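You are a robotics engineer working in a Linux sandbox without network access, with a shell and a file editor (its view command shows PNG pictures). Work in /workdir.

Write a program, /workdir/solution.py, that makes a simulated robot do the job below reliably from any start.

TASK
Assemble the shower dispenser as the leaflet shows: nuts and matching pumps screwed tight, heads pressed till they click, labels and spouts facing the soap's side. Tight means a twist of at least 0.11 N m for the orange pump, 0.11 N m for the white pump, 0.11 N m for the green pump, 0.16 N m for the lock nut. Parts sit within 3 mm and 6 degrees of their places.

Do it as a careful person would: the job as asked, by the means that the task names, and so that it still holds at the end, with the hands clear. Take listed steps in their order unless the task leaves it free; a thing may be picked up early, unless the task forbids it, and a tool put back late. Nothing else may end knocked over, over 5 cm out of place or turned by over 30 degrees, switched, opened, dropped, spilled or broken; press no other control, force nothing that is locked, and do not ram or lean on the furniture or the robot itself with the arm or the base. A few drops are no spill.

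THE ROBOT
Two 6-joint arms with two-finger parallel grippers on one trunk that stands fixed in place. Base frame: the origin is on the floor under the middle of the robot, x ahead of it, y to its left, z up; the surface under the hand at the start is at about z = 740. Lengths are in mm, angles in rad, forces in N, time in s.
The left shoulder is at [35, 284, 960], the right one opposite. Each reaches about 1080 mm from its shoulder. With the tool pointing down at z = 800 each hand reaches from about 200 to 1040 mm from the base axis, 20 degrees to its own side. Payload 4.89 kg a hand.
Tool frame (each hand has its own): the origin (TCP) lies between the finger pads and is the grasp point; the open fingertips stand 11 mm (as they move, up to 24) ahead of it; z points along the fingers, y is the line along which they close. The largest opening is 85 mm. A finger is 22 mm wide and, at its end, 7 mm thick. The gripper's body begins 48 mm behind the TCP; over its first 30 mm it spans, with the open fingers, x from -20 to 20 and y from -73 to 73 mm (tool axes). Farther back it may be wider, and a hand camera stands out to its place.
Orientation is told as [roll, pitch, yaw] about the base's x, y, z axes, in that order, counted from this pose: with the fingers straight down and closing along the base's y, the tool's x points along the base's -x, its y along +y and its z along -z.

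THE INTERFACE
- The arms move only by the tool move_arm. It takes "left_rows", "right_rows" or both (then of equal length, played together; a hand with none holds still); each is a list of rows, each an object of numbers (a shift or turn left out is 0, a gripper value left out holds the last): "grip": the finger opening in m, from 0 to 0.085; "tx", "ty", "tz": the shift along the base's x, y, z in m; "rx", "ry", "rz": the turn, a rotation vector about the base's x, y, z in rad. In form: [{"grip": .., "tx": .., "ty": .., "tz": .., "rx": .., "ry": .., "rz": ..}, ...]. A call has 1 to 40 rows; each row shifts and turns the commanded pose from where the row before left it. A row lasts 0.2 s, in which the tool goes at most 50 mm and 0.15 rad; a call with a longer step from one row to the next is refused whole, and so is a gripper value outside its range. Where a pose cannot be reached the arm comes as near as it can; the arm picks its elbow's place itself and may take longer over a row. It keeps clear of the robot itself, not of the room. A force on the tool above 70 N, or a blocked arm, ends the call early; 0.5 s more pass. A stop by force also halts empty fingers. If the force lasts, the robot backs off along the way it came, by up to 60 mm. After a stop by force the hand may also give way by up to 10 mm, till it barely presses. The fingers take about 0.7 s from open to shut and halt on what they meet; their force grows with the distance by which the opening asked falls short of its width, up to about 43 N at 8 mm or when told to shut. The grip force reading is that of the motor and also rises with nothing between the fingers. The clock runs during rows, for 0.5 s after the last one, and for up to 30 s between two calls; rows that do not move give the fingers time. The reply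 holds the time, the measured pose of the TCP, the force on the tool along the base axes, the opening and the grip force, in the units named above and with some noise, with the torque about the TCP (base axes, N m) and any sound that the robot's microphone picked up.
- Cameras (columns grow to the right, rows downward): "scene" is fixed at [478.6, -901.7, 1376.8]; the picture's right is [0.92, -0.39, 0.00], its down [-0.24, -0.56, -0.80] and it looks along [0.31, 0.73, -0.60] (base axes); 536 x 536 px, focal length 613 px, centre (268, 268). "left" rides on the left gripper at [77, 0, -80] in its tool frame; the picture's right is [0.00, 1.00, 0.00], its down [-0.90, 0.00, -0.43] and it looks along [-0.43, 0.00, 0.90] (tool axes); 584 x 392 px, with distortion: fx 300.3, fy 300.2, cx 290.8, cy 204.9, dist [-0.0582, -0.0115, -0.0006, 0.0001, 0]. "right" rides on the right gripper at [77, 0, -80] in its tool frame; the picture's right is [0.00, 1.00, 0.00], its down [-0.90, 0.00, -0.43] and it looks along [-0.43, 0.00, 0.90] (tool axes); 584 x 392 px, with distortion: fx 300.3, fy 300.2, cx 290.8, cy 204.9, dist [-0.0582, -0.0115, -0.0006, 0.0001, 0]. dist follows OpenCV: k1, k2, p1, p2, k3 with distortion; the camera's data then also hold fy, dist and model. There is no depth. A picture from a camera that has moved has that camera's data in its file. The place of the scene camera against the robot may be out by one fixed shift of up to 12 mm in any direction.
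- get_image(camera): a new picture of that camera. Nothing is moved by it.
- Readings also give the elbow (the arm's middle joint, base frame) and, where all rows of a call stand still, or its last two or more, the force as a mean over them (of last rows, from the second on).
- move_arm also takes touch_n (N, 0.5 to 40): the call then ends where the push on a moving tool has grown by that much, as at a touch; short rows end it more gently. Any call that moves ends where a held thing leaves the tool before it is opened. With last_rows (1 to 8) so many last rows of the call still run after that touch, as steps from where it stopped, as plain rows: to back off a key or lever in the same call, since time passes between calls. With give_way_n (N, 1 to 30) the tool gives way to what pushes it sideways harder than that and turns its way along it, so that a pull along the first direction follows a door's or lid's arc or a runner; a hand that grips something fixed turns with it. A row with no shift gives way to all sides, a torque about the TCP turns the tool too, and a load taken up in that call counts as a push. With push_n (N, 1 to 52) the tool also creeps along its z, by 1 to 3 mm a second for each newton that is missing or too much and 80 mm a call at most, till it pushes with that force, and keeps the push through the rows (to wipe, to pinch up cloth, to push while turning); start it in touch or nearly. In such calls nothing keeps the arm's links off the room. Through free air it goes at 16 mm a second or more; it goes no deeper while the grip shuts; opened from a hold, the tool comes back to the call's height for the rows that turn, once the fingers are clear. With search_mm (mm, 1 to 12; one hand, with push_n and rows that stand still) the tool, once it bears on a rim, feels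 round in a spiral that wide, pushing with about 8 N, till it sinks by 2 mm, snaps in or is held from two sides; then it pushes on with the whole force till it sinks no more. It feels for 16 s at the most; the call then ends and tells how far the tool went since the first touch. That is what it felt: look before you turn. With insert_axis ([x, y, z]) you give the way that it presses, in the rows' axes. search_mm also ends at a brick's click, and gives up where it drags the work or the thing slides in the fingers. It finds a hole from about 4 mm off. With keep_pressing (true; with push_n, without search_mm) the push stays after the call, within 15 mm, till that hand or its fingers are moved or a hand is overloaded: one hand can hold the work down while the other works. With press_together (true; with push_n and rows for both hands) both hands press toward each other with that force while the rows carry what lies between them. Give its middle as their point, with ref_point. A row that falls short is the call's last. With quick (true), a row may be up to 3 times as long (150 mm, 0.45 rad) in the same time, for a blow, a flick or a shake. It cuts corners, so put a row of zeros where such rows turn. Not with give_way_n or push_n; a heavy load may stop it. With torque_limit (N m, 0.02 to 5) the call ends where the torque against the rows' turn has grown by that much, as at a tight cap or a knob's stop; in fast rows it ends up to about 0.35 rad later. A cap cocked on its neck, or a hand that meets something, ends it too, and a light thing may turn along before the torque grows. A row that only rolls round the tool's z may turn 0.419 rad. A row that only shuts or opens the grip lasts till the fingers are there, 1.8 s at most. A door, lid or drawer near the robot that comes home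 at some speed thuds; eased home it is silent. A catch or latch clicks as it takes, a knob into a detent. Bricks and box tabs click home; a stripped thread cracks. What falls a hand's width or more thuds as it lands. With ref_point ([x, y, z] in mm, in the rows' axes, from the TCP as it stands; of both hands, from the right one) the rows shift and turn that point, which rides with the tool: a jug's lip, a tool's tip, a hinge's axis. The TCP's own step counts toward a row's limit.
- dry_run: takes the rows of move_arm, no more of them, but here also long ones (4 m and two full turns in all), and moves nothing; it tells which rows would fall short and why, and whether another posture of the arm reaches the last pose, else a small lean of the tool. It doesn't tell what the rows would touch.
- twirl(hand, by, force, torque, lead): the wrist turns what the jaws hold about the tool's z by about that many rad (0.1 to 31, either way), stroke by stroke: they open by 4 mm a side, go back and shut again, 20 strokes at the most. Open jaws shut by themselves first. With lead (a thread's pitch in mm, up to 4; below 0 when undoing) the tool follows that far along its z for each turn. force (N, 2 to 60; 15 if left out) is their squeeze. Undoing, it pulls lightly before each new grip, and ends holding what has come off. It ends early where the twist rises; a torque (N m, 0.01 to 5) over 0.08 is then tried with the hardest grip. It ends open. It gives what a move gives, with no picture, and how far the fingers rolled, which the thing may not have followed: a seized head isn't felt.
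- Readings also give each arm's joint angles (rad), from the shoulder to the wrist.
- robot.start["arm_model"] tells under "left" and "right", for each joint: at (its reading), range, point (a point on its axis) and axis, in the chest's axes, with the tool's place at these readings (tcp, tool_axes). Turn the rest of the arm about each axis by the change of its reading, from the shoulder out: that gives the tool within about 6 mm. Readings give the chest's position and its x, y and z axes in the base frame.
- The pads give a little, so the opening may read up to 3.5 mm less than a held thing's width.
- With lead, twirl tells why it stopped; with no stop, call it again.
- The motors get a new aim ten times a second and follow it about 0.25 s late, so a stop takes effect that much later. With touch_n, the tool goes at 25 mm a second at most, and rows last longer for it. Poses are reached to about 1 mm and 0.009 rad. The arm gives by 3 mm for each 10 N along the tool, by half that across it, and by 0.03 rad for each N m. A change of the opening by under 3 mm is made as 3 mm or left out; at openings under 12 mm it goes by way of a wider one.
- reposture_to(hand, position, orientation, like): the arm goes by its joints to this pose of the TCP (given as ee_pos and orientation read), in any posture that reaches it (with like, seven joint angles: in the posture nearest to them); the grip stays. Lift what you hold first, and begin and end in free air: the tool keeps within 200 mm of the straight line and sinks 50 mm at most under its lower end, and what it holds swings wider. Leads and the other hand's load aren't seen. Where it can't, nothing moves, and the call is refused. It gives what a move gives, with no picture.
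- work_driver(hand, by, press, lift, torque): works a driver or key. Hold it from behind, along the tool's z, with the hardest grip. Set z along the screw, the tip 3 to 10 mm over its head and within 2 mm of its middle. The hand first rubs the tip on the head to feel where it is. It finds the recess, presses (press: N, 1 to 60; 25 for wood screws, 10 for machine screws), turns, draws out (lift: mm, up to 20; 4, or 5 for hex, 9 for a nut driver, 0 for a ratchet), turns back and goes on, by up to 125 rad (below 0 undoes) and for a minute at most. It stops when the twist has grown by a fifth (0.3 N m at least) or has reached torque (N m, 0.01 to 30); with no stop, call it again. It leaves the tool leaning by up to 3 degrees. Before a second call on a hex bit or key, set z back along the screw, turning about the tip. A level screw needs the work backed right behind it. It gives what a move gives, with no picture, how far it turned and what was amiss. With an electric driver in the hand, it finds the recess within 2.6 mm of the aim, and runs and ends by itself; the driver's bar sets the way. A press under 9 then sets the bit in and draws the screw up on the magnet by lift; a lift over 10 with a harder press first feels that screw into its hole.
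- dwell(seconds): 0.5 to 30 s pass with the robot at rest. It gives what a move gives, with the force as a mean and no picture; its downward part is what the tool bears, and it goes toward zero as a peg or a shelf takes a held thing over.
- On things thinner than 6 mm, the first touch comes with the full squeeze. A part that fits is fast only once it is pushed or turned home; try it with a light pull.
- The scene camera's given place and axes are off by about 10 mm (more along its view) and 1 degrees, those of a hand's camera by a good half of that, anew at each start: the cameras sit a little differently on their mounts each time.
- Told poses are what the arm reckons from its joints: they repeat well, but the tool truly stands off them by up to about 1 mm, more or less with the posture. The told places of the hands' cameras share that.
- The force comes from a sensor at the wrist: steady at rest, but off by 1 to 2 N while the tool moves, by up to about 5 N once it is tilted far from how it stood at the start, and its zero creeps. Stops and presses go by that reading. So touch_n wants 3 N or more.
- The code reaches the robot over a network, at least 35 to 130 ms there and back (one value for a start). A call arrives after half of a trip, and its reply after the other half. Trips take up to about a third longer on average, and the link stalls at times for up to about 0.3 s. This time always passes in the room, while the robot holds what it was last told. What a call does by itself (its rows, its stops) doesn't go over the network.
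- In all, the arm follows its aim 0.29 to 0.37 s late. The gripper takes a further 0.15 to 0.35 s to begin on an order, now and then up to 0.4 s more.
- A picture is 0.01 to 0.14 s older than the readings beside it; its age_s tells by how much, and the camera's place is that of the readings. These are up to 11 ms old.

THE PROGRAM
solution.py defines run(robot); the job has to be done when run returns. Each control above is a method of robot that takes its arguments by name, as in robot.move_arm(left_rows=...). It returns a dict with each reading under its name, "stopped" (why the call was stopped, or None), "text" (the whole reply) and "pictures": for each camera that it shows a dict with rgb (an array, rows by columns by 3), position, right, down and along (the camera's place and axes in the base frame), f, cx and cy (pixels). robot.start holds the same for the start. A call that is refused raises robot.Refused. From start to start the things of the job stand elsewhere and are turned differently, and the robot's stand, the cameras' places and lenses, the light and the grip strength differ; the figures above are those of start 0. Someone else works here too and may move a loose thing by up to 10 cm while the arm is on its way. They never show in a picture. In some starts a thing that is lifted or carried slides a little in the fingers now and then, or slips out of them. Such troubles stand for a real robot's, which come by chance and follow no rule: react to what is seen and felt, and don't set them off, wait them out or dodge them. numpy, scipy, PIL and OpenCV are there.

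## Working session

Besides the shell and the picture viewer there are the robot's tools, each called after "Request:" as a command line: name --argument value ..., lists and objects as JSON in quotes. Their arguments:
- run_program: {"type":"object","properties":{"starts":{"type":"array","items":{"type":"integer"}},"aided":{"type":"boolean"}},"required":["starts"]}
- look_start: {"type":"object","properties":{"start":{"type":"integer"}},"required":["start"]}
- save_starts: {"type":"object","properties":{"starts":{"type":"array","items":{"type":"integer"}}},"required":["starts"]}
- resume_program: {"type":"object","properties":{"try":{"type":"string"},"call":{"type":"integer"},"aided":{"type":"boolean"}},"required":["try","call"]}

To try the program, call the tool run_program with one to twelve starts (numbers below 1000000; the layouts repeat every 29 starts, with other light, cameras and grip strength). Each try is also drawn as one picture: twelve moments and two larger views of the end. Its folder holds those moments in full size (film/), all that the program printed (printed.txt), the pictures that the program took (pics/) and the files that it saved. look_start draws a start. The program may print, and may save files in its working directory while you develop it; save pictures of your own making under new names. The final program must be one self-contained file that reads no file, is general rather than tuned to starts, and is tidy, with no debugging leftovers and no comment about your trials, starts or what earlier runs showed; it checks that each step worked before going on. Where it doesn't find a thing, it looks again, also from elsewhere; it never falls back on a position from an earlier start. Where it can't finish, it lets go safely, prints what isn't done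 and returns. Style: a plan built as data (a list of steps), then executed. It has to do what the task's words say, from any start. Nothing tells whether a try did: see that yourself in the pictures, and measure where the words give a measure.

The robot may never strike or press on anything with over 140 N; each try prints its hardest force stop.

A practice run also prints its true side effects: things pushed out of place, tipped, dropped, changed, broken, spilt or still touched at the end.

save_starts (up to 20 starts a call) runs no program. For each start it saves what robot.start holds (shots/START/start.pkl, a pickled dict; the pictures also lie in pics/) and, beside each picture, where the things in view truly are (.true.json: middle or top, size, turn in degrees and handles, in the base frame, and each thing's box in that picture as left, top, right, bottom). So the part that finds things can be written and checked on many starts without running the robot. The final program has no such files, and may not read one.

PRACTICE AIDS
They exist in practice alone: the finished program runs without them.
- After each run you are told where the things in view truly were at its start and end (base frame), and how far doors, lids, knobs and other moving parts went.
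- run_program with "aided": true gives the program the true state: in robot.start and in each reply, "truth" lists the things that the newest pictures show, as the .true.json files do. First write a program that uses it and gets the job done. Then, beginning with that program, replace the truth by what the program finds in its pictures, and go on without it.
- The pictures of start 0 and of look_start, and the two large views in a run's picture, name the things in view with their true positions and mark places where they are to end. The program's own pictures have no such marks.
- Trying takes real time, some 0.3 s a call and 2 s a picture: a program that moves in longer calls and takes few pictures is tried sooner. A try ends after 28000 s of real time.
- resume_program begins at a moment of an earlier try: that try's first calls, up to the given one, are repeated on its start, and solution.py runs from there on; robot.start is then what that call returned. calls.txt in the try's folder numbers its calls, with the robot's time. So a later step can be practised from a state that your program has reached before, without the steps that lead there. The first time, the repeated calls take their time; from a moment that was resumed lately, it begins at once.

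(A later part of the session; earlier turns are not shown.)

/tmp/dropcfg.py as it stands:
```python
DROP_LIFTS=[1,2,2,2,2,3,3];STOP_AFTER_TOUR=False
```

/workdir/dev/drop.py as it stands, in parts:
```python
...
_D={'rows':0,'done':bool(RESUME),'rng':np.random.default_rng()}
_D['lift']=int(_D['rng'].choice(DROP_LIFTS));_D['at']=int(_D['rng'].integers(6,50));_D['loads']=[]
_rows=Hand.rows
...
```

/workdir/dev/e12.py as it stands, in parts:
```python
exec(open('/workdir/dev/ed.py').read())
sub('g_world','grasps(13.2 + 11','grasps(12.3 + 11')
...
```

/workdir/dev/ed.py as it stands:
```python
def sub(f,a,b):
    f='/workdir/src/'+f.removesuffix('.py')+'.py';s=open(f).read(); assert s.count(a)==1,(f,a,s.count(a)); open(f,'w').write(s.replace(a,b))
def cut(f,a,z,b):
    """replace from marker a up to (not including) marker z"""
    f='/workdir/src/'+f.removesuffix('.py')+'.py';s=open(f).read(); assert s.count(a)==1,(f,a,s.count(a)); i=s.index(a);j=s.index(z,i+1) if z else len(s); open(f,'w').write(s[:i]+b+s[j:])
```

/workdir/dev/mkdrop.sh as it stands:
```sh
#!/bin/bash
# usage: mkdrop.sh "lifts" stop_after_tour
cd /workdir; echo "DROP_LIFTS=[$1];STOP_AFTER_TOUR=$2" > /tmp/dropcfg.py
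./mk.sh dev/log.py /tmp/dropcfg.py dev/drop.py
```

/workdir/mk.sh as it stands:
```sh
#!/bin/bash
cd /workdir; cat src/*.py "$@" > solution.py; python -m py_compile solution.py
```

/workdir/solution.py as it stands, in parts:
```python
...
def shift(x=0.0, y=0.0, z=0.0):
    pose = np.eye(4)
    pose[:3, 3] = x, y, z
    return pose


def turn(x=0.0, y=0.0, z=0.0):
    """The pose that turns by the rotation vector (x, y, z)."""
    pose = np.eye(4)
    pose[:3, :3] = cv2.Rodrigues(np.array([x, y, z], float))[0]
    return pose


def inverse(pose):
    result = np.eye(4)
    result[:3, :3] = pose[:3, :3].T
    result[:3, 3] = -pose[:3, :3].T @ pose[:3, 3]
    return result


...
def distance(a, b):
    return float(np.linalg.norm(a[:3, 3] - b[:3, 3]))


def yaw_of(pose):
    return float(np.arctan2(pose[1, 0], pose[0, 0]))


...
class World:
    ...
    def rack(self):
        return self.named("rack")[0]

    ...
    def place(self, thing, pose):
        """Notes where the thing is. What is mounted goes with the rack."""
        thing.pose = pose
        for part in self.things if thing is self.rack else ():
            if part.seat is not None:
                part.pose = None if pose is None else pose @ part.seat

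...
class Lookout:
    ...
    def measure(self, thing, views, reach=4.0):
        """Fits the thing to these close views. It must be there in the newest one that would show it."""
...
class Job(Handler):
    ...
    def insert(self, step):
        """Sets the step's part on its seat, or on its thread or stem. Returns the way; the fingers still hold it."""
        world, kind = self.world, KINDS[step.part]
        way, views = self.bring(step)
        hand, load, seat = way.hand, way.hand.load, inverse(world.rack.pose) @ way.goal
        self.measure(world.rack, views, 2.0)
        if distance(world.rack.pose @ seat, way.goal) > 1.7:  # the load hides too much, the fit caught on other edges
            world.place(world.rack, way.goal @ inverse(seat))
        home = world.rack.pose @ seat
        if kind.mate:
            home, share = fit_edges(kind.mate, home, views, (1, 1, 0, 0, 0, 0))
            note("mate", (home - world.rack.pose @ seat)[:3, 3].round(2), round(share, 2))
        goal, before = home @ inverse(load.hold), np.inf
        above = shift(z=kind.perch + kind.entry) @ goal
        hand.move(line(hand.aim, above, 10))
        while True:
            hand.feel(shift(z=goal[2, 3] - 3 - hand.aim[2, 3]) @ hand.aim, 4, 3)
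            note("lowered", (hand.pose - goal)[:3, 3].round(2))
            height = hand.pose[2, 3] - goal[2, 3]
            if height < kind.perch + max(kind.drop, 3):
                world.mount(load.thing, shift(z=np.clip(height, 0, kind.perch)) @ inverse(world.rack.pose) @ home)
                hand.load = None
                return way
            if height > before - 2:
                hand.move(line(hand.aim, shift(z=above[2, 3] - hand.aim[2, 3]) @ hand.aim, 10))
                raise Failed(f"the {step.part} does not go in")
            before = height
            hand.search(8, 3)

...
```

```bash
cd /workdir; export OMP_NUM_THREADS=1 OPENBLAS_NUM_THREADS=1; cat > dev/e13.py <<'E'
exec(open('/workdir/dev/ed.py').read())
cut('k_job','''        hand, load, seat = way.hand, way.hand.load, inverse''','''        if kind.mate:''','''        hand, load, known = way.hand, way.hand.load, world.rack.pose
        seat = shift(*step.seat[:3, 3]) @ turn(z=yaw_of(inverse(known) @ way.goal))
        self.measure(world.rack, views, 2.0)
        if distance(world.rack.pose, known) > 1.7:  # the load hides too much, and the fit has caught on other edges
            world.place(world.rack, known)
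        home = world.rack.pose @ seat
''')
E
python dev/e13.py; sed -i 's/integers(6,50)/integers(*DROP_AT)/' dev/drop.py; sed -i 's/STOP_AFTER_TOUR=\$2/STOP_AFTER_TOUR=$2;DROP_AT=(${3:-6,50})/' dev/mkdrop.sh; dev/mkdrop.sh "1,2,2,2,2,3,3" False 36,47; tail -40 solution.py | head -8
```

```text
def rows(self,rows,**o):
    if self.load and not _D['done'] and 'tx' in rows[0]:
        if self.load not in _D['loads']: _D['loads'].append(self.load)
        if len(_D['loads'])>=_D['lift']:
            k=_D['at']-_D['rows'];_D['rows']+=len(rows)
            if k<len(rows):
                _D['done']=True;k=max(k,0);rows=rows[:k+3];rows[k]={**rows[k],'grip':(self.load.grasp.width+6)/1000}
                _rows(self,rows,**o);self.aim=self.pose;note('DROP',self.load.thing.kind.name,self.pose[:3,3],_D['lift'],_D['at'])
```

Request:
run_program --starts '[332,333,334,335,336,337,338,339,340,341,342,343]' --aided true

```text
start 332: the program ran to its end; ended at 376 s after 152 calls; force stops 0; side effects: none; picture: runs/032_start332/film.png
truly, at the start (base frame, mm): shower rack middle [764.0, -69.0, 803.0], turned -90.0 degrees; shampoo bottle middle [785.0, -294.0, 803.0], turned -97.0 degrees; conditioner bottle middle [839.0, -523.0, 803.0], turned -74.0 degrees; body wash bottle middle [629.0, -169.0, 803.0], turned -20.0 degrees; lock bar middle [670.0, 157.0, 754.0], turned -90.0 degrees; teal soap dish middle [928.0, -29.0, 748.0], turned -48.0 degrees; pink soap middle [835.0, 248.0, 751.0], turned 50.0 degrees; orange pump middle [617.0, -336.0, 754.0], turned -129.0 degrees; pump head middle [897.0, 89.0, 750.0], turned -9.0 degrees; white pump middle [857.0, -327.0, 754.0], turned -175.0 degrees; pump head middle [852.0, 111.0, 750.0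], turned -174.0 degrees; green pump middle [768.0, -426.0, 754.0], turned -69.0 degrees; pump head middle [740.0, 129.0, 750.0], turned -157.0 degrees; lock nut middle [920.0, -235.0, 747.0], turned 65.0 degrees; lock nut middle [627.0, -31.0, 747.0], turned 161.0 degrees; bar rest middle [670.0, 157.0, 746.0], turned -90.0 degrees
truly, at the end (base frame, mm): shower rack middle [764.0, -69.0, 803.0], turned -90.0 degrees; shampoo bottle middle [796.0, 4.0, 809.0], turned -90.0 degrees; conditioner bottle middle [839.0, -523.0, 803.0], turned -74.0 degrees; body wash bottle middle [629.0, -169.0, 803.0], turned -20.0 degrees; lock bar middle [669.0, 158.0, 754.0], turned -92.0 degrees; teal soap dish middle [928.0, -29.0, 748.0], turned -48.0 degrees; pink soap middle [835.0, 248.0, 751.0], turned 50.0 degrees; orange pump middle [617.0, -336.0, 754.0], turned -129.0 degrees; pump head middle [897.0, 89.0, 750.0], turned -9.0 degrees; white pump middle [857.0, -327.0, 754.0], turned -175.0 degrees; pump head middle [852.0, 111.0, 750.0], turned -174.0 degrees; green pump middle [768.0, -426.0, 754.0], turned -69.0 degrees; pump head middle [740.0, 129.0, 750.0], turned -157.0 degrees; lock nut middle [920.0, -235.0, 747.0], turned 65.0 degrees; lock nut middle [627.0, -31.0, 747.0], turned 161.0 degrees
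[64] Done: dropped
[65] Mishap: the held thing left the tool
[152] Done: step finished
[152] Giving up (). Not done: lay the orange bottle at x = -72 mm of the rack; lay the white bottle at x = 0 mm of the rack; lay the green bottle at x = 72 mm of the rack; lay the bar at x = 0 mm of the rack; draw the white bottle at x = 0 mm of the rack; screw the nut at x = -126 mm of the rack; screw the nut at x = 126 mm of the rack; screw the orange pump at x = -72 mm of the rack; screw the white pump at x = 0 mm of the rack; screw the green pump at x = 72 mm of the rack; press the head at x = -72 mm of the rack; press the head at x = 0 mm of the rack; press the head at x = 72 mm of the rack; lay the dish at x = 0 mm of the rack; lay the soap at x = 0 mm of the rack
calls 152, real 536s, cpu 59s

start 333: the program ran to its end; ended at 398 s after 171 calls; force stops 0; side effects: none; picture: runs/032_start333/film.png
truly, at the start (base frame, mm): shower rack middle [763.0, -165.0, 803.0], turned -90.0 degrees; shampoo bottle middle [896.0, -481.0, 803.0], turned -151.0 degrees; conditioner bottle middle [731.0, -634.0, 803.0], turned 74.0 degrees; body wash bottle middle [857.0, -389.0, 803.0], turned 79.0 degrees; lock bar middle [653.0, 75.0, 754.0], turned -90.0 degrees; teal soap dish middle [914.0, 86.0, 748.0], turned 15.0 degrees; pink soap middle [804.0, 67.0, 751.0], turned -105.0 degrees; orange pump middle [776.0, -454.0, 754.0], turned -115.0 degrees; pump head middle [927.0, -19.0, 750.0], turned 34.0 degrees; white pump middle [629.0, -567.0, 762.0], turned -68.0 degrees; pump head middle [904.0, -84.0, 750.0], turned 105.0 degrees; green pump middle [622.0, -197.0, 754.0], turned 112.0 degrees; pump head middle [751.0, 180.0, 750.0], turned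 50.0 degrees; lock nut middle [779.0, -361.0, 747.0], turned -53.0 degrees; lock nut middle [848.0, -566.0, 747.0], turned -121.0 degrees; pump holder middle [680.0, -489.0, 777.0], turned -94.0 degrees
truly, at the end (base frame, mm): shower rack middle [763.0, -165.0, 803.0], turned -90.0 degrees; shampoo bottle middle [796.0, -92.0, 809.0], turned -90.0 degrees; conditioner bottle middle [795.0, -164.0, 809.0], turned -90.0 degrees; body wash bottle middle [795.0, -238.0, 809.0], turned -90.0 degrees; lock bar middle [653.0, 75.0, 754.0], turned -90.0 degrees; teal soap dish middle [914.0, 86.0, 748.0], turned 15.0 degrees; pink soap middle [804.0, 67.0, 751.0], turned -105.0 degrees; orange pump middle [776.0, -454.0, 754.0], turned -115.0 degrees; pump head middle [927.0, -19.0, 750.0], turned 34.0 degrees; white pump middle [629.0, -567.0, 762.0], turned -68.0 degrees; pump head middle [904.0, -84.0, 750.0], turned 105.0 degrees; green pump middle [622.0, -197.0, 754.0], turned 112.0 degrees; pump head middle [751.0, 180.0, 750.0], turned 50.0 degrees; lock nut middle [779.0, -361.0, 747.0], turned -53.0 degrees; lock nut middle [848.0, -566.0, 747.0], turned -121.0 degrees; pump holder middle [680.0, -489.0, 777.0], turned -94.0 degrees
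[99] Done: dropped
[100] Mishap: the held thing left the tool
[171] Done: step finished
[171] Giving up (). Not done: lay the green bottle at x = 72 mm of the rack; lay the bar at x = 0 mm of the rack; draw the white bottle at x = 0 mm of the rack; screw the nut at x = -126 mm of the rack; screw the nut at x = 126 mm of the rack; screw the orange pump at x = -72 mm of the rack; screw the white pump at x = 0 mm of the rack; screw the green pump at x = 72 mm of the rack; press the head at x = -72 mm of the rack; press the head at x = 0 mm of the rack; press the head at x = 72 mm of the rack; lay the dish at x = 0 mm of the rack; lay the soap at x = 0 mm of the rack
calls 171, real 600s, cpu 64s

start 334: the program ran to its end; ended at 430 s after 174 calls; force stops 0; side effects: none; picture: runs/032_start334/film.png
truly, at the start (base frame, mm): shower rack middle [763.0, -165.0, 803.0], turned -90.0 degrees; shampoo bottle middle [641.0, -232.0, 803.0], turned 15.0 degrees; conditioner bottle middle [930.0, -524.0, 803.0], turned 26.0 degrees; body wash bottle middle [829.0, -387.0, 803.0], turned 89.0 degrees; lock bar middle [664.0, 57.0, 754.0], turned -89.0 degrees; teal soap dish middle [791.0, 49.0, 748.0], turned -80.0 degrees; pink soap middle [919.0, -210.0, 751.0], turned -10.0 degrees; orange pump middle [890.0, -294.0, 754.0], turned 0.0 degrees; pump head middle [913.0, 9.0, 750.0], turned 142.0 degrees; white pump middle [889.0, -398.0, 754.0], turned 108.0 degrees; pump head middle [905.0, -100.0, 750.0], turned 104.0 degrees; green pump middle [721.0, -419.0, 754.0], turned -99.0 degrees; pump head middle [827.0, 174.0, 750.0], turned 75.0 degrees; lock nut middle [650.0, -160.0, 747.0], turned 53.0 degrees; lock nut middle [624.0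, -114.0, 747.0], turned 95.0 degrees; bar rest middle [664.0, 57.0, 746.0], turned -89.0 degrees
truly, at the end (base frame, mm): shower rack middle [763.0, -165.0, 803.0], turned -90.0 degrees; shampoo bottle middle [795.0, -92.0, 809.0], turned -91.0 degrees; conditioner bottle middle [796.0, -165.0, 809.0], turned -90.0 degrees; body wash bottle middle [829.0, -387.0, 803.0], turned 89.0 degrees; lock bar middle [664.0, 57.0, 754.0], turned -89.0 degrees; teal soap dish middle [791.0, 49.0, 748.0], turned -80.0 degrees; pink soap middle [919.0, -210.0, 751.0], turned -10.0 degrees; orange pump middle [890.0, -294.0, 754.0], turned 0.0 degrees; pump head middle [913.0, 9.0, 750.0], turned 142.0 degrees; white pump middle [889.0, -398.0, 754.0], turned 108.0 degrees; pump head middle [905.0, -100.0, 750.0], turned 104.0 degrees; green pump middle [721.0, -419.0, 754.0], turned -99.0 degrees; pump head middle [827.0, 174.0, 750.0], turned 75.0 degrees; lock nut middle [650.0, -160.0, 747.0], turned 53.0 degrees; lock nut middle [624.0, -114.0, 747.0], turned 95.0 degrees; pump holder middle [682.0, -493.0, 777.0], turned -76.0 degrees
[87] Done: dropped
[88] Mishap: the held thing left the tool
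[174] Done: step finished
[174] Giving up (). Not done: lay the white bottle at x = 0 mm of the rack; lay the green bottle at x = 72 mm of the rack; lay the bar at x = 0 mm of the rack; draw the white bottle at x = 0 mm of the rack; screw the nut at x = -126 mm of the rack; screw the nut at x = 126 mm of the rack; screw the orange pump at x = -72 mm of the rack; screw the white pump at x = 0 mm of the rack; screw the green pump at x = 72 mm of the rack; press the head at x = -72 mm of the rack; press the head at x = 0 mm of the rack; press the head at x = 72 mm of the rack; lay the dish at x = 0 mm of the rack; lay the soap at x = 0 mm of the rack
calls 174, real 633s, cpu 65s

start 335: the program ran to its end; ended at 364 s after 156 calls; force stops 0; side effects: none; picture: runs/032_start335/film.png
truly, at the start (base frame, mm): shower rack middle [777.0, -68.0, 803.0], turned -87.0 degrees; shampoo bottle middle [930.0, 7.0, 803.0], turned -37.0 degrees; conditioner bottle middle [836.0, -498.0, 803.0], turned 172.0 degrees; body wash bottle middle [889.0, -336.0, 803.0], turned -148.0 degrees; lock bar middle [659.0, 173.0, 754.0], turned -93.0 degrees; teal soap dish middle [798.0, 202.0, 748.0], turned 88.0 degrees; pink soap middle [938.0, 118.0, 751.0], turned -95.0 degrees; orange pump middle [669.0, -465.0, 754.0], turned 32.0 degrees; pump head middle [949.0, 254.0, 750.0], turned 150.0 degrees; white pump middle [796.0, -430.0, 754.0], turned 147.0 degrees; pump head middle [887.0, 291.0, 750.0], turned -177.0 degrees; green pump middle [625.0, -278.0, 754.0], turned -23.0 degrees; pump head middle [766.0, 290.0, 750.0], turned -40.0 degrees; lock nut middle [676.0, -499.0, 747.0], turned 153.0 degrees; lock nut middle [948.0, -206.0,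 747.0], turned 74.0 degrees; bar rest middle [659.0, 173.0, 746.0], turned -93.0 degrees
truly, at the end (base frame, mm): shower rack middle [777.0, -68.0, 803.0], turned -87.0 degrees; shampoo bottle middle [805.0, 5.0, 809.0], turned -87.0 degrees; conditioner bottle middle [809.0, -67.0, 809.0], turned -87.0 degrees; body wash bottle middle [889.0, -336.0, 803.0], turned -148.0 degrees; lock bar middle [659.0, 173.0, 754.0], turned -93.0 degrees; teal soap dish middle [798.0, 202.0, 748.0], turned 88.0 degrees; pink soap middle [938.0, 118.0, 751.0], turned -95.0 degrees; orange pump middle [669.0, -465.0, 754.0], turned 32.0 degrees; pump head middle [949.0, 254.0, 750.0], turned 150.0 degrees; white pump middle [796.0, -430.0, 754.0], turned 147.0 degrees; pump head middle [887.0, 291.0, 750.0], turned -177.0 degrees; green pump middle [625.0, -278.0, 754.0], turned -23.0 degrees; pump head middle [766.0, 290.0, 750.0], turned -40.0 degrees; lock nut middle [676.0, -499.0, 747.0], turned 153.0 degrees; lock nut middle [948.0, -206.0, 747.0], turned 74.0 degrees
[83] Done: dropped
[84] Mishap: the held thing left the tool
[156] Done: step finished
[156] Giving up (). Not done: lay the white bottle at x = 0 mm of the rack; lay the green bottle at x = 72 mm of the rack; lay the bar at x = 0 mm of the rack; draw the white bottle at x = 0 mm of the rack; screw the nut at x = -126 mm of the rack; screw the nut at x = 126 mm of the rack; screw the orange pump at x = -72 mm of the rack; screw the white pump at x = 0 mm of the rack; screw the green pump at x = 72 mm of the rack; press the head at x = -72 mm of the rack; press the head at x = 0 mm of the rack; press the head at x = 72 mm of the rack; lay the dish at x = 0 mm of the rack; lay the soap at x = 0 mm of the rack
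calls 156, real 596s, cpu 64s

start 336: the program ran to its end; ended at 563 s after 233 calls; force stops 0; side effects: none; picture: runs/032_start336/film.png
truly, at the start (base frame, mm): shower rack middle [785.0, 49.0, 803.0], turned 91.0 degrees; shampoo bottle middle [908.0, -94.0, 803.0], turned -163.0 degrees; conditioner bottle middle [790.0, -178.0, 803.0], turned -39.0 degrees; body wash bottle middle [909.0, -180.0, 803.0], turned -109.0 degrees; lock bar middle [660.0, 282.0, 754.0], turned -89.0 degrees; teal soap dish middle [825.0, 335.0, 748.0], turned 27.0 degrees; pink soap middle [920.0, 80.0, 751.0], turned 89.0 degrees; orange pump middle [630.0, -55.0, 754.0], turned 32.0 degrees; pump head middle [926.0, 198.0, 750.0], turned -170.0 degrees; white pump middle [819.0, -367.0, 754.0], turned 100.0 degrees; pump head middle [787.0, 240.0, 750.0], turned 56.0 degrees; green pump middle [883.0, -303.0, 754.0], turned 133.0 degrees; pump head middle [649.0, 79.0, 750.0], turned 70.0 degrees; lock nut middle [642.0, 2.0, 747.0], turned 16.0 degrees; lock nut middle [610.0, -173.0, 747.0], turned -139.0 degrees; bar rest middle [660.0, 282.0, 746.0], turned -89.0 degrees
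truly, at the end (base frame, mm): shower rack middle [785.0, 49.0, 803.0], turned 91.0 degrees; shampoo bottle middle [754.0, -23.0, 809.0], turned 91.0 degrees; conditioner bottle middle [753.0, 48.0, 809.0], turned 91.0 degrees; body wash bottle middle [909.0, -180.0, 803.0], turned -109.0 degrees; lock bar middle [660.0, 282.0, 754.0], turned -89.0 degrees; teal soap dish middle [825.0, 335.0, 748.0], turned 27.0 degrees; pink soap middle [920.0, 80.0, 751.0], turned 89.0 degrees; orange pump middle [630.0, -55.0, 754.0], turned 32.0 degrees; pump head middle [926.0, 198.0, 750.0], turned -170.0 degrees; white pump middle [819.0, -367.0, 754.0], turned 100.0 degrees; pump head middle [787.0, 240.0, 750.0], turned 56.0 degrees; green pump middle [883.0, -303.0, 754.0], turned 133.0 degrees; pump head middle [649.0, 79.0, 750.0], turned 70.0 degrees; lock nut middle [642.0, 2.0, 747.0], turned 16.0 degrees; lock nut middle [610.0, -173.0, 747.0], turned -139.0 degrees
[80] Mishap: the white bottle slipped out of the fingers
[144] Done: dropped
[145] Mishap: the held thing left the tool
[233] Done: step finished
[233] Giving up (). Not done: lay the white bottle at x = 0 mm of the rack; lay the green bottle at x = 72 mm of the rack; lay the bar at x = 0 mm of the rack; draw the white bottle at x = 0 mm of the rack; screw the nut at x = -126 mm of the rack; screw the nut at x = 126 mm of the rack; screw the orange pump at x = -72 mm of the rack; screw the white pump at x = 0 mm of the rack; screw the green pump at x = 72 mm of the rack; press the head at x = -72 mm of the rack; press the head at x = 0 mm of the rack; press the head at x = 72 mm of the rack; lay the dish at x = 0 mm of the rack; lay the soap at x = 0 mm of the rack
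calls 233, real 734s, cpu 77s

start 337: the program ran to its end; ended at 364 s after 153 calls; force stops 0; side effects: none; picture: runs/032_start337/film.png
truly, at the start (base frame, mm): shower rack middle [763.0, -65.0, 803.0], turned -90.0 degrees; shampoo bottle middle [783.0, -499.0, 803.0], turned -93.0 degrees; conditioner bottle middle [678.0, -526.0, 803.0], turned -13.0 degrees; body wash bottle middle [902.0, -410.0, 803.0], turned 112.0 degrees; lock bar middle [649.0, 163.0, 754.0], turned -92.0 degrees; teal soap dish middle [910.0, 195.0, 748.0], turned 170.0 degrees; pink soap middle [782.0, 221.0, 751.0], turned 127.0 degrees; orange pump middle [803.0, -326.0, 754.0], turned -114.0 degrees; pump head middle [899.0, -107.0, 750.0], turned -156.0 degrees; white pump middle [819.0, -279.0, 752.0], turned 27.0 degrees; pump head middle [732.0, 128.0, 750.0], turned -84.0 degrees; green pump middle [643.0, -118.0, 754.0], turned -5.0 degrees; pump head middle [637.0, -40.0, 750.0], turned 80.0 degrees; lock nut middle [630.0, -336.0, 747.0], turned 82.0 degrees; lock nut middle [789.0, -386.0, 747.0], turned 58.0 degrees; bar rest middle [649.0, 163.0, 746.0], turned -92.0 degrees
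truly, at the end (base frame, mm): shower rack middle [763.0, -65.0, 803.0], turned -90.0 degrees; shampoo bottle middle [795.0, 7.0, 809.0], turned -90.0 degrees; conditioner bottle middle [795.0, -65.0, 809.0], turned -90.0 degrees; body wash bottle middle [902.0, -410.0, 803.0], turned 112.0 degrees; lock bar middle [649.0, 163.0, 754.0], turned -92.0 degrees; teal soap dish middle [910.0, 195.0, 748.0], turned 170.0 degrees; pink soap middle [782.0, 221.0, 751.0], turned 127.0 degrees; orange pump middle [803.0, -326.0, 754.0], turned -114.0 degrees; pump head middle [899.0, -107.0, 750.0], turned -156.0 degrees; white pump middle [819.0, -279.0, 752.0], turned 27.0 degrees; pump head middle [732.0, 128.0, 750.0], turned -84.0 degrees; green pump middle [643.0, -118.0, 754.0], turned -5.0 degrees; pump head middle [637.0, -40.0, 750.0], turned 80.0 degrees; lock nut middle [630.0, -336.0, 747.0], turned 82.0 degrees; lock nut middle [789.0, -386.0, 747.0], turned 58.0 degrees
[81] Done: dropped
[82] Mishap: the held thing left the tool
[153] Done: step finished
[153] Giving up (). Not done: lay the white bottle at x = 0 mm of the rack; lay the green bottle at x = 72 mm of the rack; lay the bar at x = 0 mm of the rack; draw the white bottle at x = 0 mm of the rack; screw the nut at x = -126 mm of the rack; screw the nut at x = 126 mm of the rack; screw the orange pump at x = -72 mm of the rack; screw the white pump at x = 0 mm of the rack; screw the green pump at x = 72 mm of the rack; press the head at x = -72 mm of the rack; press the head at x = 0 mm of the rack; press the head at x = 72 mm of the rack; lay the dish at x = 0 mm of the rack; lay the soap at x = 0 mm of the rack
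calls 153, real 525s, cpu 62s

start 338: the program ran to its end; ended at 376 s after 168 calls; force stops 0; side effects: none; picture: runs/032_start338/film.png
truly, at the start (base frame, mm): shower rack middle [769.0, -145.0, 803.0], turned -91.0 degrees; shampoo bottle middle [913.0, -165.0, 803.0], turned 10.0 degrees; conditioner bottle middle [746.0, -638.0, 803.0], turned 85.0 degrees; body wash bottle middle [928.0, -275.0, 803.0], turned -61.0 degrees; lock bar middle [670.0, 57.0, 754.0], turned -90.0 degrees; teal soap dish middle [796.0, 146.0, 748.0], turned 1.0 degrees; pink soap middle [748.0, 59.0, 751.0], turned 82.0 degrees; orange pump middle [617.0, -522.0, 754.0], turned 71.0 degrees; pump head middle [632.0, -222.0, 750.0], turned 68.0 degrees; white pump middle [661.0, -280.0, 754.0], turned 51.0 degrees; pump head middle [615.0, -47.0, 750.0], turned -10.0 degrees; green pump middle [857.0, -412.0, 754.0], turned -64.0 degrees; pump head middle [877.0, 36.0, 750.0], turned 50.0 degrees; lock nut middle [842.0, -519.0, 747.0], turned -165.0 degrees; lock nut middle [779.0, -501.0, 747.0], turned 0.0 degrees; pump holder middle [699.0, -424.0, 777.0], turned -91.0 degrees
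truly, at the end (base frame, mm): shower rack middle [769.0, -145.0, 803.0], turned -91.0 degrees; shampoo bottle middle [802.0, -73.0, 809.0], turned -90.0 degrees; conditioner bottle middle [801.0, -145.0, 809.0], turned -90.0 degrees; body wash bottle middle [928.0, -275.0, 803.0], turned -61.0 degrees; lock bar middle [670.0, 57.0, 754.0], turned -90.0 degrees; teal soap dish middle [796.0, 146.0, 748.0], turned 1.0 degrees; pink soap middle [748.0, 59.0, 751.0], turned 82.0 degrees; orange pump middle [617.0, -522.0, 754.0], turned 71.0 degrees; pump head middle [632.0, -222.0, 750.0], turned 68.0 degrees; white pump middle [661.0, -280.0, 754.0], turned 51.0 degrees; pump head middle [615.0, -47.0, 750.0], turned -10.0 degrees; green pump middle [857.0, -412.0, 754.0], turned -64.0 degrees; pump head middle [877.0, 36.0, 750.0], turned 50.0 degrees; lock nut middle [842.0, -519.0, 747.0], turned -165.0 degrees; lock nut middle [779.0, -501.0, 747.0], turned 0.0 degrees
[81] Done: dropped
[82] Mishap: the held thing left the tool
[168] Done: step finished
[168] Giving up (). Not done: lay the white bottle at x = 0 mm of the rack; lay the green bottle at x = 72 mm of the rack; lay the bar at x = 0 mm of the rack; draw the white bottle at x = 0 mm of the rack; screw the nut at x = -126 mm of the rack; screw the nut at x = 126 mm of the rack; screw the orange pump at x = -72 mm of the rack; screw the white pump at x = 0 mm of the rack; screw the green pump at x = 72 mm of the rack; press the head at x = -72 mm of the rack; press the head at x = 0 mm of the rack; press the head at x = 72 mm of the rack; lay the dish at x = 0 mm of the rack; lay the soap at x = 0 mm of the rack
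calls 168, real 531s, cpu 48s

start 339: the program ran to its end; ended at 367 s after 155 calls; force stops 0; side effects: none; picture: runs/032_start339/film.png
truly, at the start (base frame, mm): shower rack middle [772.0, -94.0, 803.0], turned -88.0 degrees; shampoo bottle middle [746.0, -545.0, 803.0], turned 95.0 degrees; conditioner bottle middle [929.0, -177.0, 803.0], turned -137.0 degrees; body wash bottle middle [913.0, -305.0, 803.0], turned -104.0 degrees; lock bar middle [647.0, 123.0, 754.0], turned -88.0 degrees; teal soap dish middle [913.0, 66.0, 748.0], turned -14.0 degrees; pink soap middle [900.0, 211.0, 751.0], turned 13.0 degrees; orange pump middle [629.0, -411.0, 754.0], turned 72.0 degrees; pump head middle [732.0, 148.0, 750.0], turned 175.0 degrees; white pump middle [733.0, -329.0, 754.0], turned 178.0 degrees; pump head middle [925.0, 144.0, 750.0], turned 139.0 degrees; green pump middle [642.0, -178.0, 754.0], turned -56.0 degrees; pump head middle [931.0, -53.0, 750.0], turned -145.0 degrees; lock nut middle [839.0, -390.0, 747.0], turned 164.0 degrees; lock nut middle [777.0, -388.0, 747.0], turned -148.0 degrees; pump holder middle [686.0, -386.0, 777.0], turned -93.0 degrees
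truly, at the end (base frame, mm): shower rack middle [772.0, -94.0, 803.0], turned -88.0 degrees; shampoo bottle middle [803.0, -21.0, 809.0], turned -89.0 degrees; conditioner bottle middle [804.0, -94.0, 809.0], turned -88.0 degrees; body wash bottle middle [913.0, -305.0, 803.0], turned -104.0 degrees; lock bar middle [647.0, 123.0, 754.0], turned -88.0 degrees; teal soap dish middle [913.0, 66.0, 748.0], turned -14.0 degrees; pink soap middle [900.0, 211.0, 751.0], turned 13.0 degrees; orange pump middle [629.0, -411.0, 754.0], turned 72.0 degrees; pump head middle [732.0, 148.0, 750.0], turned 175.0 degrees; white pump middle [733.0, -329.0, 754.0], turned 178.0 degrees; pump head middle [925.0, 144.0, 750.0], turned 139.0 degrees; green pump middle [642.0, -178.0, 754.0], turned -56.0 degrees; pump head middle [931.0, -53.0, 750.0], turned -145.0 degrees; lock nut middle [839.0, -390.0, 747.0], turned 164.0 degrees; lock nut middle [777.0, -388.0, 747.0], turned -148.0 degrees
[83] Done: dropped
[84] Mishap: the held thing left the tool
[155] Done: step finished
[155] Giving up (). Not done: lay the white bottle at x = 0 mm of the rack; lay the green bottle at x = 72 mm of the rack; lay the bar at x = 0 mm of the rack; draw the white bottle at x = 0 mm of the rack; screw the nut at x = -126 mm of the rack; screw the nut at x = 126 mm of the rack; screw the orange pump at x = -72 mm of the rack; screw the white pump at x = 0 mm of the rack; screw the green pump at x = 72 mm of the rack; press the head at x = -72 mm of the rack; press the head at x = 0 mm of the rack; press the head at x = 72 mm of the rack; lay the dish at x = 0 mm of the rack; lay the soap at x = 0 mm of the rack
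calls 155, real 595s, cpu 63s

start 340: the program ran to its end; ended at 410 s after 169 calls; force stops 0; side effects: none; picture: runs/032_start340/film.png
truly, at the start (base frame, mm): shower rack middle [763.0, 35.0, 803.0], turned -90.0 degrees; shampoo bottle middle [641.0, -421.0, 803.0], turned -77.0 degrees; conditioner bottle middle [871.0, -374.0, 803.0], turned 80.0 degrees; body wash bottle middle [893.0, -243.0, 803.0], turned -99.0 degrees; lock bar middle [650.0, 270.0, 754.0], turned -86.0 degrees; teal soap dish middle [827.0, 358.0, 748.0], turned 26.0 degrees; pink soap middle [913.0, 72.0, 751.0], turned -155.0 degrees; orange pump middle [906.0, -89.0, 754.0], turned -135.0 degrees; pump head middle [948.0, -7.0, 750.0], turned 101.0 degrees; white pump middle [647.0, -290.0, 762.0], turned 120.0 degrees; pump head middle [879.0, 203.0, 750.0], turned 164.0 degrees; green pump middle [636.0, -172.0, 754.0], turned 53.0 degrees; pump head middle [802.0, 235.0, 750.0], turned 14.0 degrees; lock nut middle [618.0, -118.0, 747.0], turned 129.0 degrees; lock nut middle [778.0, -207.0, 747.0], turned -128.0 degrees; pump holder middle [695.0, -229.0, 777.0], turned -92.0 degrees
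truly, at the end (base frame, mm): shower rack middle [763.0, 35.0, 803.0], turned -90.0 degrees; shampoo bottle middle [795.0, 107.0, 809.0], turned -90.0 degrees; conditioner bottle middle [796.0, 34.0, 809.0], turned -90.0 degrees; body wash bottle middle [893.0, -243.0, 803.0], turned -99.0 degrees; lock bar middle [650.0, 270.0, 754.0], turned -86.0 degrees; teal soap dish middle [827.0, 358.0, 748.0], turned 26.0 degrees; pink soap middle [913.0, 72.0, 751.0], turned -155.0 degrees; orange pump middle [906.0, -89.0, 754.0], turned -135.0 degrees; pump head middle [948.0, -7.0, 750.0], turned 101.0 degrees; white pump middle [647.0, -290.0, 762.0], turned 120.0 degrees; pump head middle [879.0, 203.0, 750.0], turned 164.0 degrees; green pump middle [636.0, -172.0, 754.0], turned 53.0 degrees; pump head middle [802.0, 235.0, 750.0], turned 14.0 degrees; lock nut middle [618.0, -118.0, 747.0], turned 129.0 degrees; lock nut middle [778.0, -207.0, 747.0], turned -128.0 degrees
[82] Done: dropped
[83] Mishap: the held thing left the tool
[169] Done: step finished
[169] Giving up (). Not done: lay the white bottle at x = 0 mm of the rack; lay the green bottle at x = 72 mm of the rack; lay the bar at x = 0 mm of the rack; draw the white bottle at x = 0 mm of the rack; screw the nut at x = -126 mm of the rack; screw the nut at x = 126 mm of the rack; screw the orange pump at x = -72 mm of the rack; screw the white pump at x = 0 mm of the rack; screw the green pump at x = 72 mm of the rack; press the head at x = -72 mm of the rack; press the head at x = 0 mm of the rack; press the head at x = 72 mm of the rack; lay the dish at x = 0 mm of the rack; lay the soap at x = 0 mm of the rack
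calls 169, real 630s, cpu 64s

start 341: the program ran to its end; ended at 454 s after 187 calls; force stops 0; side effects: none; picture: runs/032_start341/film.png
truly, at the start (base frame, mm): shower rack middle [763.0, 35.0, 803.0], turned -90.0 degrees; shampoo bottle middle [875.0, -165.0, 803.0], turned -41.0 degrees; conditioner bottle middle [815.0, -273.0, 803.0], turned 167.0 degrees; body wash bottle middle [912.0, 84.0, 803.0], turned 168.0 degrees; lock bar middle [646.0, 213.0, 754.0], turned -86.0 degrees; teal soap dish middle [833.0, 348.0, 748.0], turned -93.0 degrees; pink soap middle [829.0, 259.0, 751.0], turned -8.0 degrees; orange pump middle [615.0, -233.0, 754.0], turned 147.0 degrees; pump head middle [909.0, 345.0, 750.0], turned 175.0 degrees; white pump middle [703.0, -380.0, 754.0], turned -6.0 degrees; pump head middle [670.0, 388.0, 750.0], turned -109.0 degrees; green pump middle [771.0, -409.0, 754.0], turned -11.0 degrees; pump head middle [740.0, 245.0, 750.0], turned 116.0 degrees; lock nut middle [888.0, 170.0, 747.0], turned -139.0 degrees; lock nut middle [913.0, -29.0, 747.0], turned -177.0 degrees; pump holder middle [678.0, -224.0, 777.0], turned -109.0 degrees
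truly, at the end (base frame, mm): shower rack middle [763.0, 35.0, 803.0], turned -90.0 degrees; shampoo bottle middle [795.0, 106.0, 809.0], turned -90.0 degrees; conditioner bottle middle [795.0, 34.0, 809.0], turned -90.0 degrees; body wash bottle middle [796.0, -38.0, 809.0], turned -90.0 degrees; lock bar middle [646.0, 213.0, 754.0], turned -86.0 degrees; teal soap dish middle [833.0, 348.0, 748.0], turned -93.0 degrees; pink soap middle [829.0, 259.0, 751.0], turned -8.0 degrees; orange pump middle [615.0, -233.0, 754.0], turned 147.0 degrees; pump head middle [909.0, 345.0, 750.0], turned 175.0 degrees; white pump middle [703.0, -380.0, 754.0], turned -6.0 degrees; pump head middle [670.0, 388.0, 750.0], turned -109.0 degrees; green pump middle [771.0, -409.0, 754.0], turned -11.0 degrees; pump head middle [740.0, 245.0, 750.0], turned 116.0 degrees; lock nut middle [888.0, 170.0, 747.0], turned -139.0 degrees; lock nut middle [913.0, -29.0, 747.0], turned -177.0 degrees
[99] Done: dropped
[100] Mishap: the held thing left the tool
[187] Done: step finished
[187] Giving up (). Not done: lay the green bottle at x = 72 mm of the rack; lay the bar at x = 0 mm of the rack; draw the white bottle at x = 0 mm of the rack; screw the nut at x = -126 mm of the rack; screw the nut at x = 126 mm of the rack; screw the orange pump at x = -72 mm of the rack; screw the white pump at x = 0 mm of the rack; screw the green pump at x = 72 mm of the rack; press the head at x = -72 mm of the rack; press the head at x = 0 mm of the rack; press the head at x = 72 mm of the rack; lay the dish at x = 0 mm of the rack; lay the soap at x = 0 mm of the rack
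calls 187, real 621s, cpu 67s

start 342: the program ran to its end; ended at 444 s after 182 calls; force stops 0; side effects: none; picture: runs/032_start342/film.png
truly, at the start (base frame, mm): shower rack middle [763.0, -115.0, 803.0], turned -90.0 degrees; shampoo bottle middle [767.0, -596.0, 803.0], turned -102.0 degrees; conditioner bottle middle [793.0, -425.0, 803.0], turned -140.0 degrees; body wash bottle middle [938.0, -323.0, 803.0], turned 7.0 degrees; lock bar middle [665.0, 118.0, 754.0], turned -89.0 degrees; teal soap dish middle [895.0, 163.0, 748.0], turned 83.0 degrees; pink soap middle [747.0, 254.0, 751.0], turned -2.0 degrees; orange pump middle [882.0, -249.0, 754.0], turned -9.0 degrees; pump head middle [813.0, 166.0, 750.0], turned 96.0 degrees; white pump middle [821.0, -332.0, 755.0], turned -6.0 degrees; pump head middle [826.0, 111.0, 750.0], turned -89.0 degrees; green pump middle [912.0, -444.0, 754.0], turned -146.0 degrees; pump head middle [851.0, 255.0, 750.0], turned 116.0 degrees; lock nut middle [870.0, -71.0, 747.0], turned -24.0 degrees; lock nut middle [651.0, -179.0, 747.0], turned 28.0 degrees; bar rest middle [665.0, 118.0, 746.0], turned -89.0 degrees
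truly, at the end (base frame, mm): shower rack middle [763.0, -115.0, 803.0], turned -90.0 degrees; shampoo bottle middle [795.0, -42.0, 809.0], turned -90.0 degrees; conditioner bottle middle [793.0, -425.0, 803.0], turned -140.0 degrees; body wash bottle middle [938.0, -323.0, 803.0], turned 7.0 degrees; lock bar middle [665.0, 119.0, 754.0], turned -90.0 degrees; teal soap dish middle [895.0, 163.0, 748.0], turned 83.0 degrees; pink soap middle [747.0, 254.0, 751.0], turned -2.0 degrees; orange pump middle [882.0, -249.0, 754.0], turned -9.0 degrees; pump head middle [813.0, 166.0, 750.0], turned 96.0 degrees; white pump middle [821.0, -332.0, 755.0], turned -6.0 degrees; pump head middle [826.0, 111.0, 750.0], turned -89.0 degrees; green pump middle [912.0, -444.0, 754.0], turned -146.0 degrees; pump head middle [851.0, 255.0, 750.0], turned 116.0 degrees; lock nut middle [750.0, 84.0, 747.0], turned -52.0 degrees; lock nut middle [651.0, -179.0, 747.0], turned 28.0 degrees
[76] Done: dropped
[77] Mishap: the held thing left the tool
[182] Done: step finished
[182] Giving up (). Not done: lay the orange bottle at x = -72 mm of the rack; lay the white bottle at x = 0 mm of the rack; lay the green bottle at x = 72 mm of the rack; lay the bar at x = 0 mm of the rack; draw the white bottle at x = 0 mm of the rack; screw the nut at x = -126 mm of the rack; screw the nut at x = 126 mm of the rack; screw the orange pump at x = -72 mm of the rack; screw the white pump at x = 0 mm of the rack; screw the green pump at x = 72 mm of the rack; press the head at x = -72 mm of the rack; press the head at x = 0 mm of the rack; press the head at x = 72 mm of the rack; lay the dish at x = 0 mm of the rack; lay the soap at x = 0 mm of the rack
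calls 182, real 650s, cpu 64s

start 343: the program ran to its end; ended at 951 s after 384 calls; force stops 0; side effects: none; picture: runs/032_start343/film.png
truly, at the start (base frame, mm): shower rack middle [763.0, 35.0, 803.0], turned -90.0 degrees; shampoo bottle middle [803.0, -162.0, 803.0], turned 152.0 degrees; conditioner bottle middle [858.0, -343.0, 803.0], turned -160.0 degrees; body wash bottle middle [793.0, -423.0, 803.0], turned -156.0 degrees; lock bar middle [664.0, 257.0, 754.0], turned -90.0 degrees; teal soap dish middle [900.0, 368.0, 748.0], turned -179.0 degrees; pink soap middle [854.0, 273.0, 751.0], turned -156.0 degrees; orange pump middle [932.0, -153.0, 754.0], turned -66.0 degrees; pump head middle [774.0, 340.0, 750.0], turned 81.0 degrees; white pump middle [920.0, -225.0, 754.0], turned -17.0 degrees; pump head middle [657.0, -67.0, 750.0], turned 177.0 degrees; green pump middle [609.0, -230.0, 754.0], turned -98.0 degrees; pump head middle [936.0, 87.0, 750.0], turned 118.0 degrees; lock nut middle [735.0, -198.0, 747.0], turned -148.0 degrees; lock nut middle [897.0, -3.0, 747.0], turned 133.0 degrees; bar rest middle [664.0, 257.0, 746.0], turned -90.0 degrees
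truly, at the end (base frame, mm): shower rack middle [763.0, 35.0, 803.0], turned -90.0 degrees; shampoo bottle middle [795.0, 107.0, 809.0], turned -90.0 degrees; conditioner bottle middle [794.0, 34.0, 809.0], turned -90.0 degrees; body wash bottle middle [793.0, -423.0, 803.0], turned -156.0 degrees; lock bar middle [664.0, 257.0, 754.0], turned -90.0 degrees; teal soap dish middle [900.0, 368.0, 748.0], turned -179.0 degrees; pink soap middle [854.0, 273.0, 751.0], turned -156.0 degrees; orange pump middle [932.0, -153.0, 754.0], turned -66.0 degrees; pump head middle [774.0, 340.0, 750.0], turned 81.0 degrees; white pump middle [920.0, -225.0, 754.0], turned -17.0 degrees; pump head middle [657.0, -67.0, 750.0], turned 177.0 degrees; green pump middle [609.0, -230.0, 754.0], turned -98.0 degrees; pump head middle [936.0, 87.0, 750.0], turned 118.0 degrees; lock nut middle [735.0, -198.0, 747.0], turned -148.0 degrees; lock nut middle [897.0, -3.0, 747.0], turned 133.0 degrees
[84] Done: dropped
[85] Mishap: the held thing left the tool
[213] Mishap: the white bottle slipped out of the fingers
[314] Mishap: no white bottle or no rack is in sight
[384] Done: step finished
[384] Giving up (). Not done: lay the white bottle at x = 0 mm of the rack; lay the green bottle at x = 72 mm of the rack; lay the bar at x = 0 mm of the rack; draw the white bottle at x = 0 mm of the rack; screw the nut at x = -126 mm of the rack; screw the nut at x = 126 mm of the rack; screw the orange pump at x = -72 mm of the rack; screw the white pump at x = 0 mm of the rack; screw the green pump at x = 72 mm of the rack; press the head at x = -72 mm of the rack; press the head at x = 0 mm of the rack; press the head at x = 72 mm of the rack; lay the dish at x = 0 mm of the rack; lay the soap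 at x = 0 mm of the rack
calls 384, real 1354s, cpu 297s
```

```bash
cd /workdir; ls; cat mk.sh; cat dev/res.sh; wc -l src/*.py; ls runs | tail -30
```

```text
__pycache__
dev
mk.sh
pics
runs
shots
solution.py
src
src_old1
start0
tab.py
#!/bin/bash
cd /workdir; cat src/*.py "$@" > solution.py; python -m py_compile solution.py
#!/bin/bash
# usage: res.sh [run-prefix call]  -> builds a logging solution, resuming from that state if given
cd /workdir
if [ -n "$1" ]; then f=$(ls /workdir/runs/$1*/s$(printf %04d $2).pkl | head -1); sed -i "s#^RESUME=.*#RESUME='$f'#" dev/log.py; echo $f; else sed -i "s#^RESUME=.*#RESUME=None#" dev/log.py; fi
./mk.sh dev/log.py
   99 src/a_geom.py
  100 src/b_kin.py
  107 src/c_solid.py
   62 src/d_parts.py
  219 src/e_view.py
   79 src/f_calib.py
  191 src/g_world.py
  242 src/g_z_find.py
  177 src/h_hand.py
  194 src/i_plan.py
  497 src/k_job.py
 1967 total
030_start314
030_start315
030_start316
030_start317
030_start318
030_start319
030_start320
030_start321
030_start322
030_start323
031_start324
031_start325
031_start326
031_start327
031_start328
031_start329
031_start330
031_start331
032_start332
032_start333
032_start334
032_start335
032_start336
032_start337
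032_start338
032_start339
032_start340
032_start341
032_start342
032_start343
```

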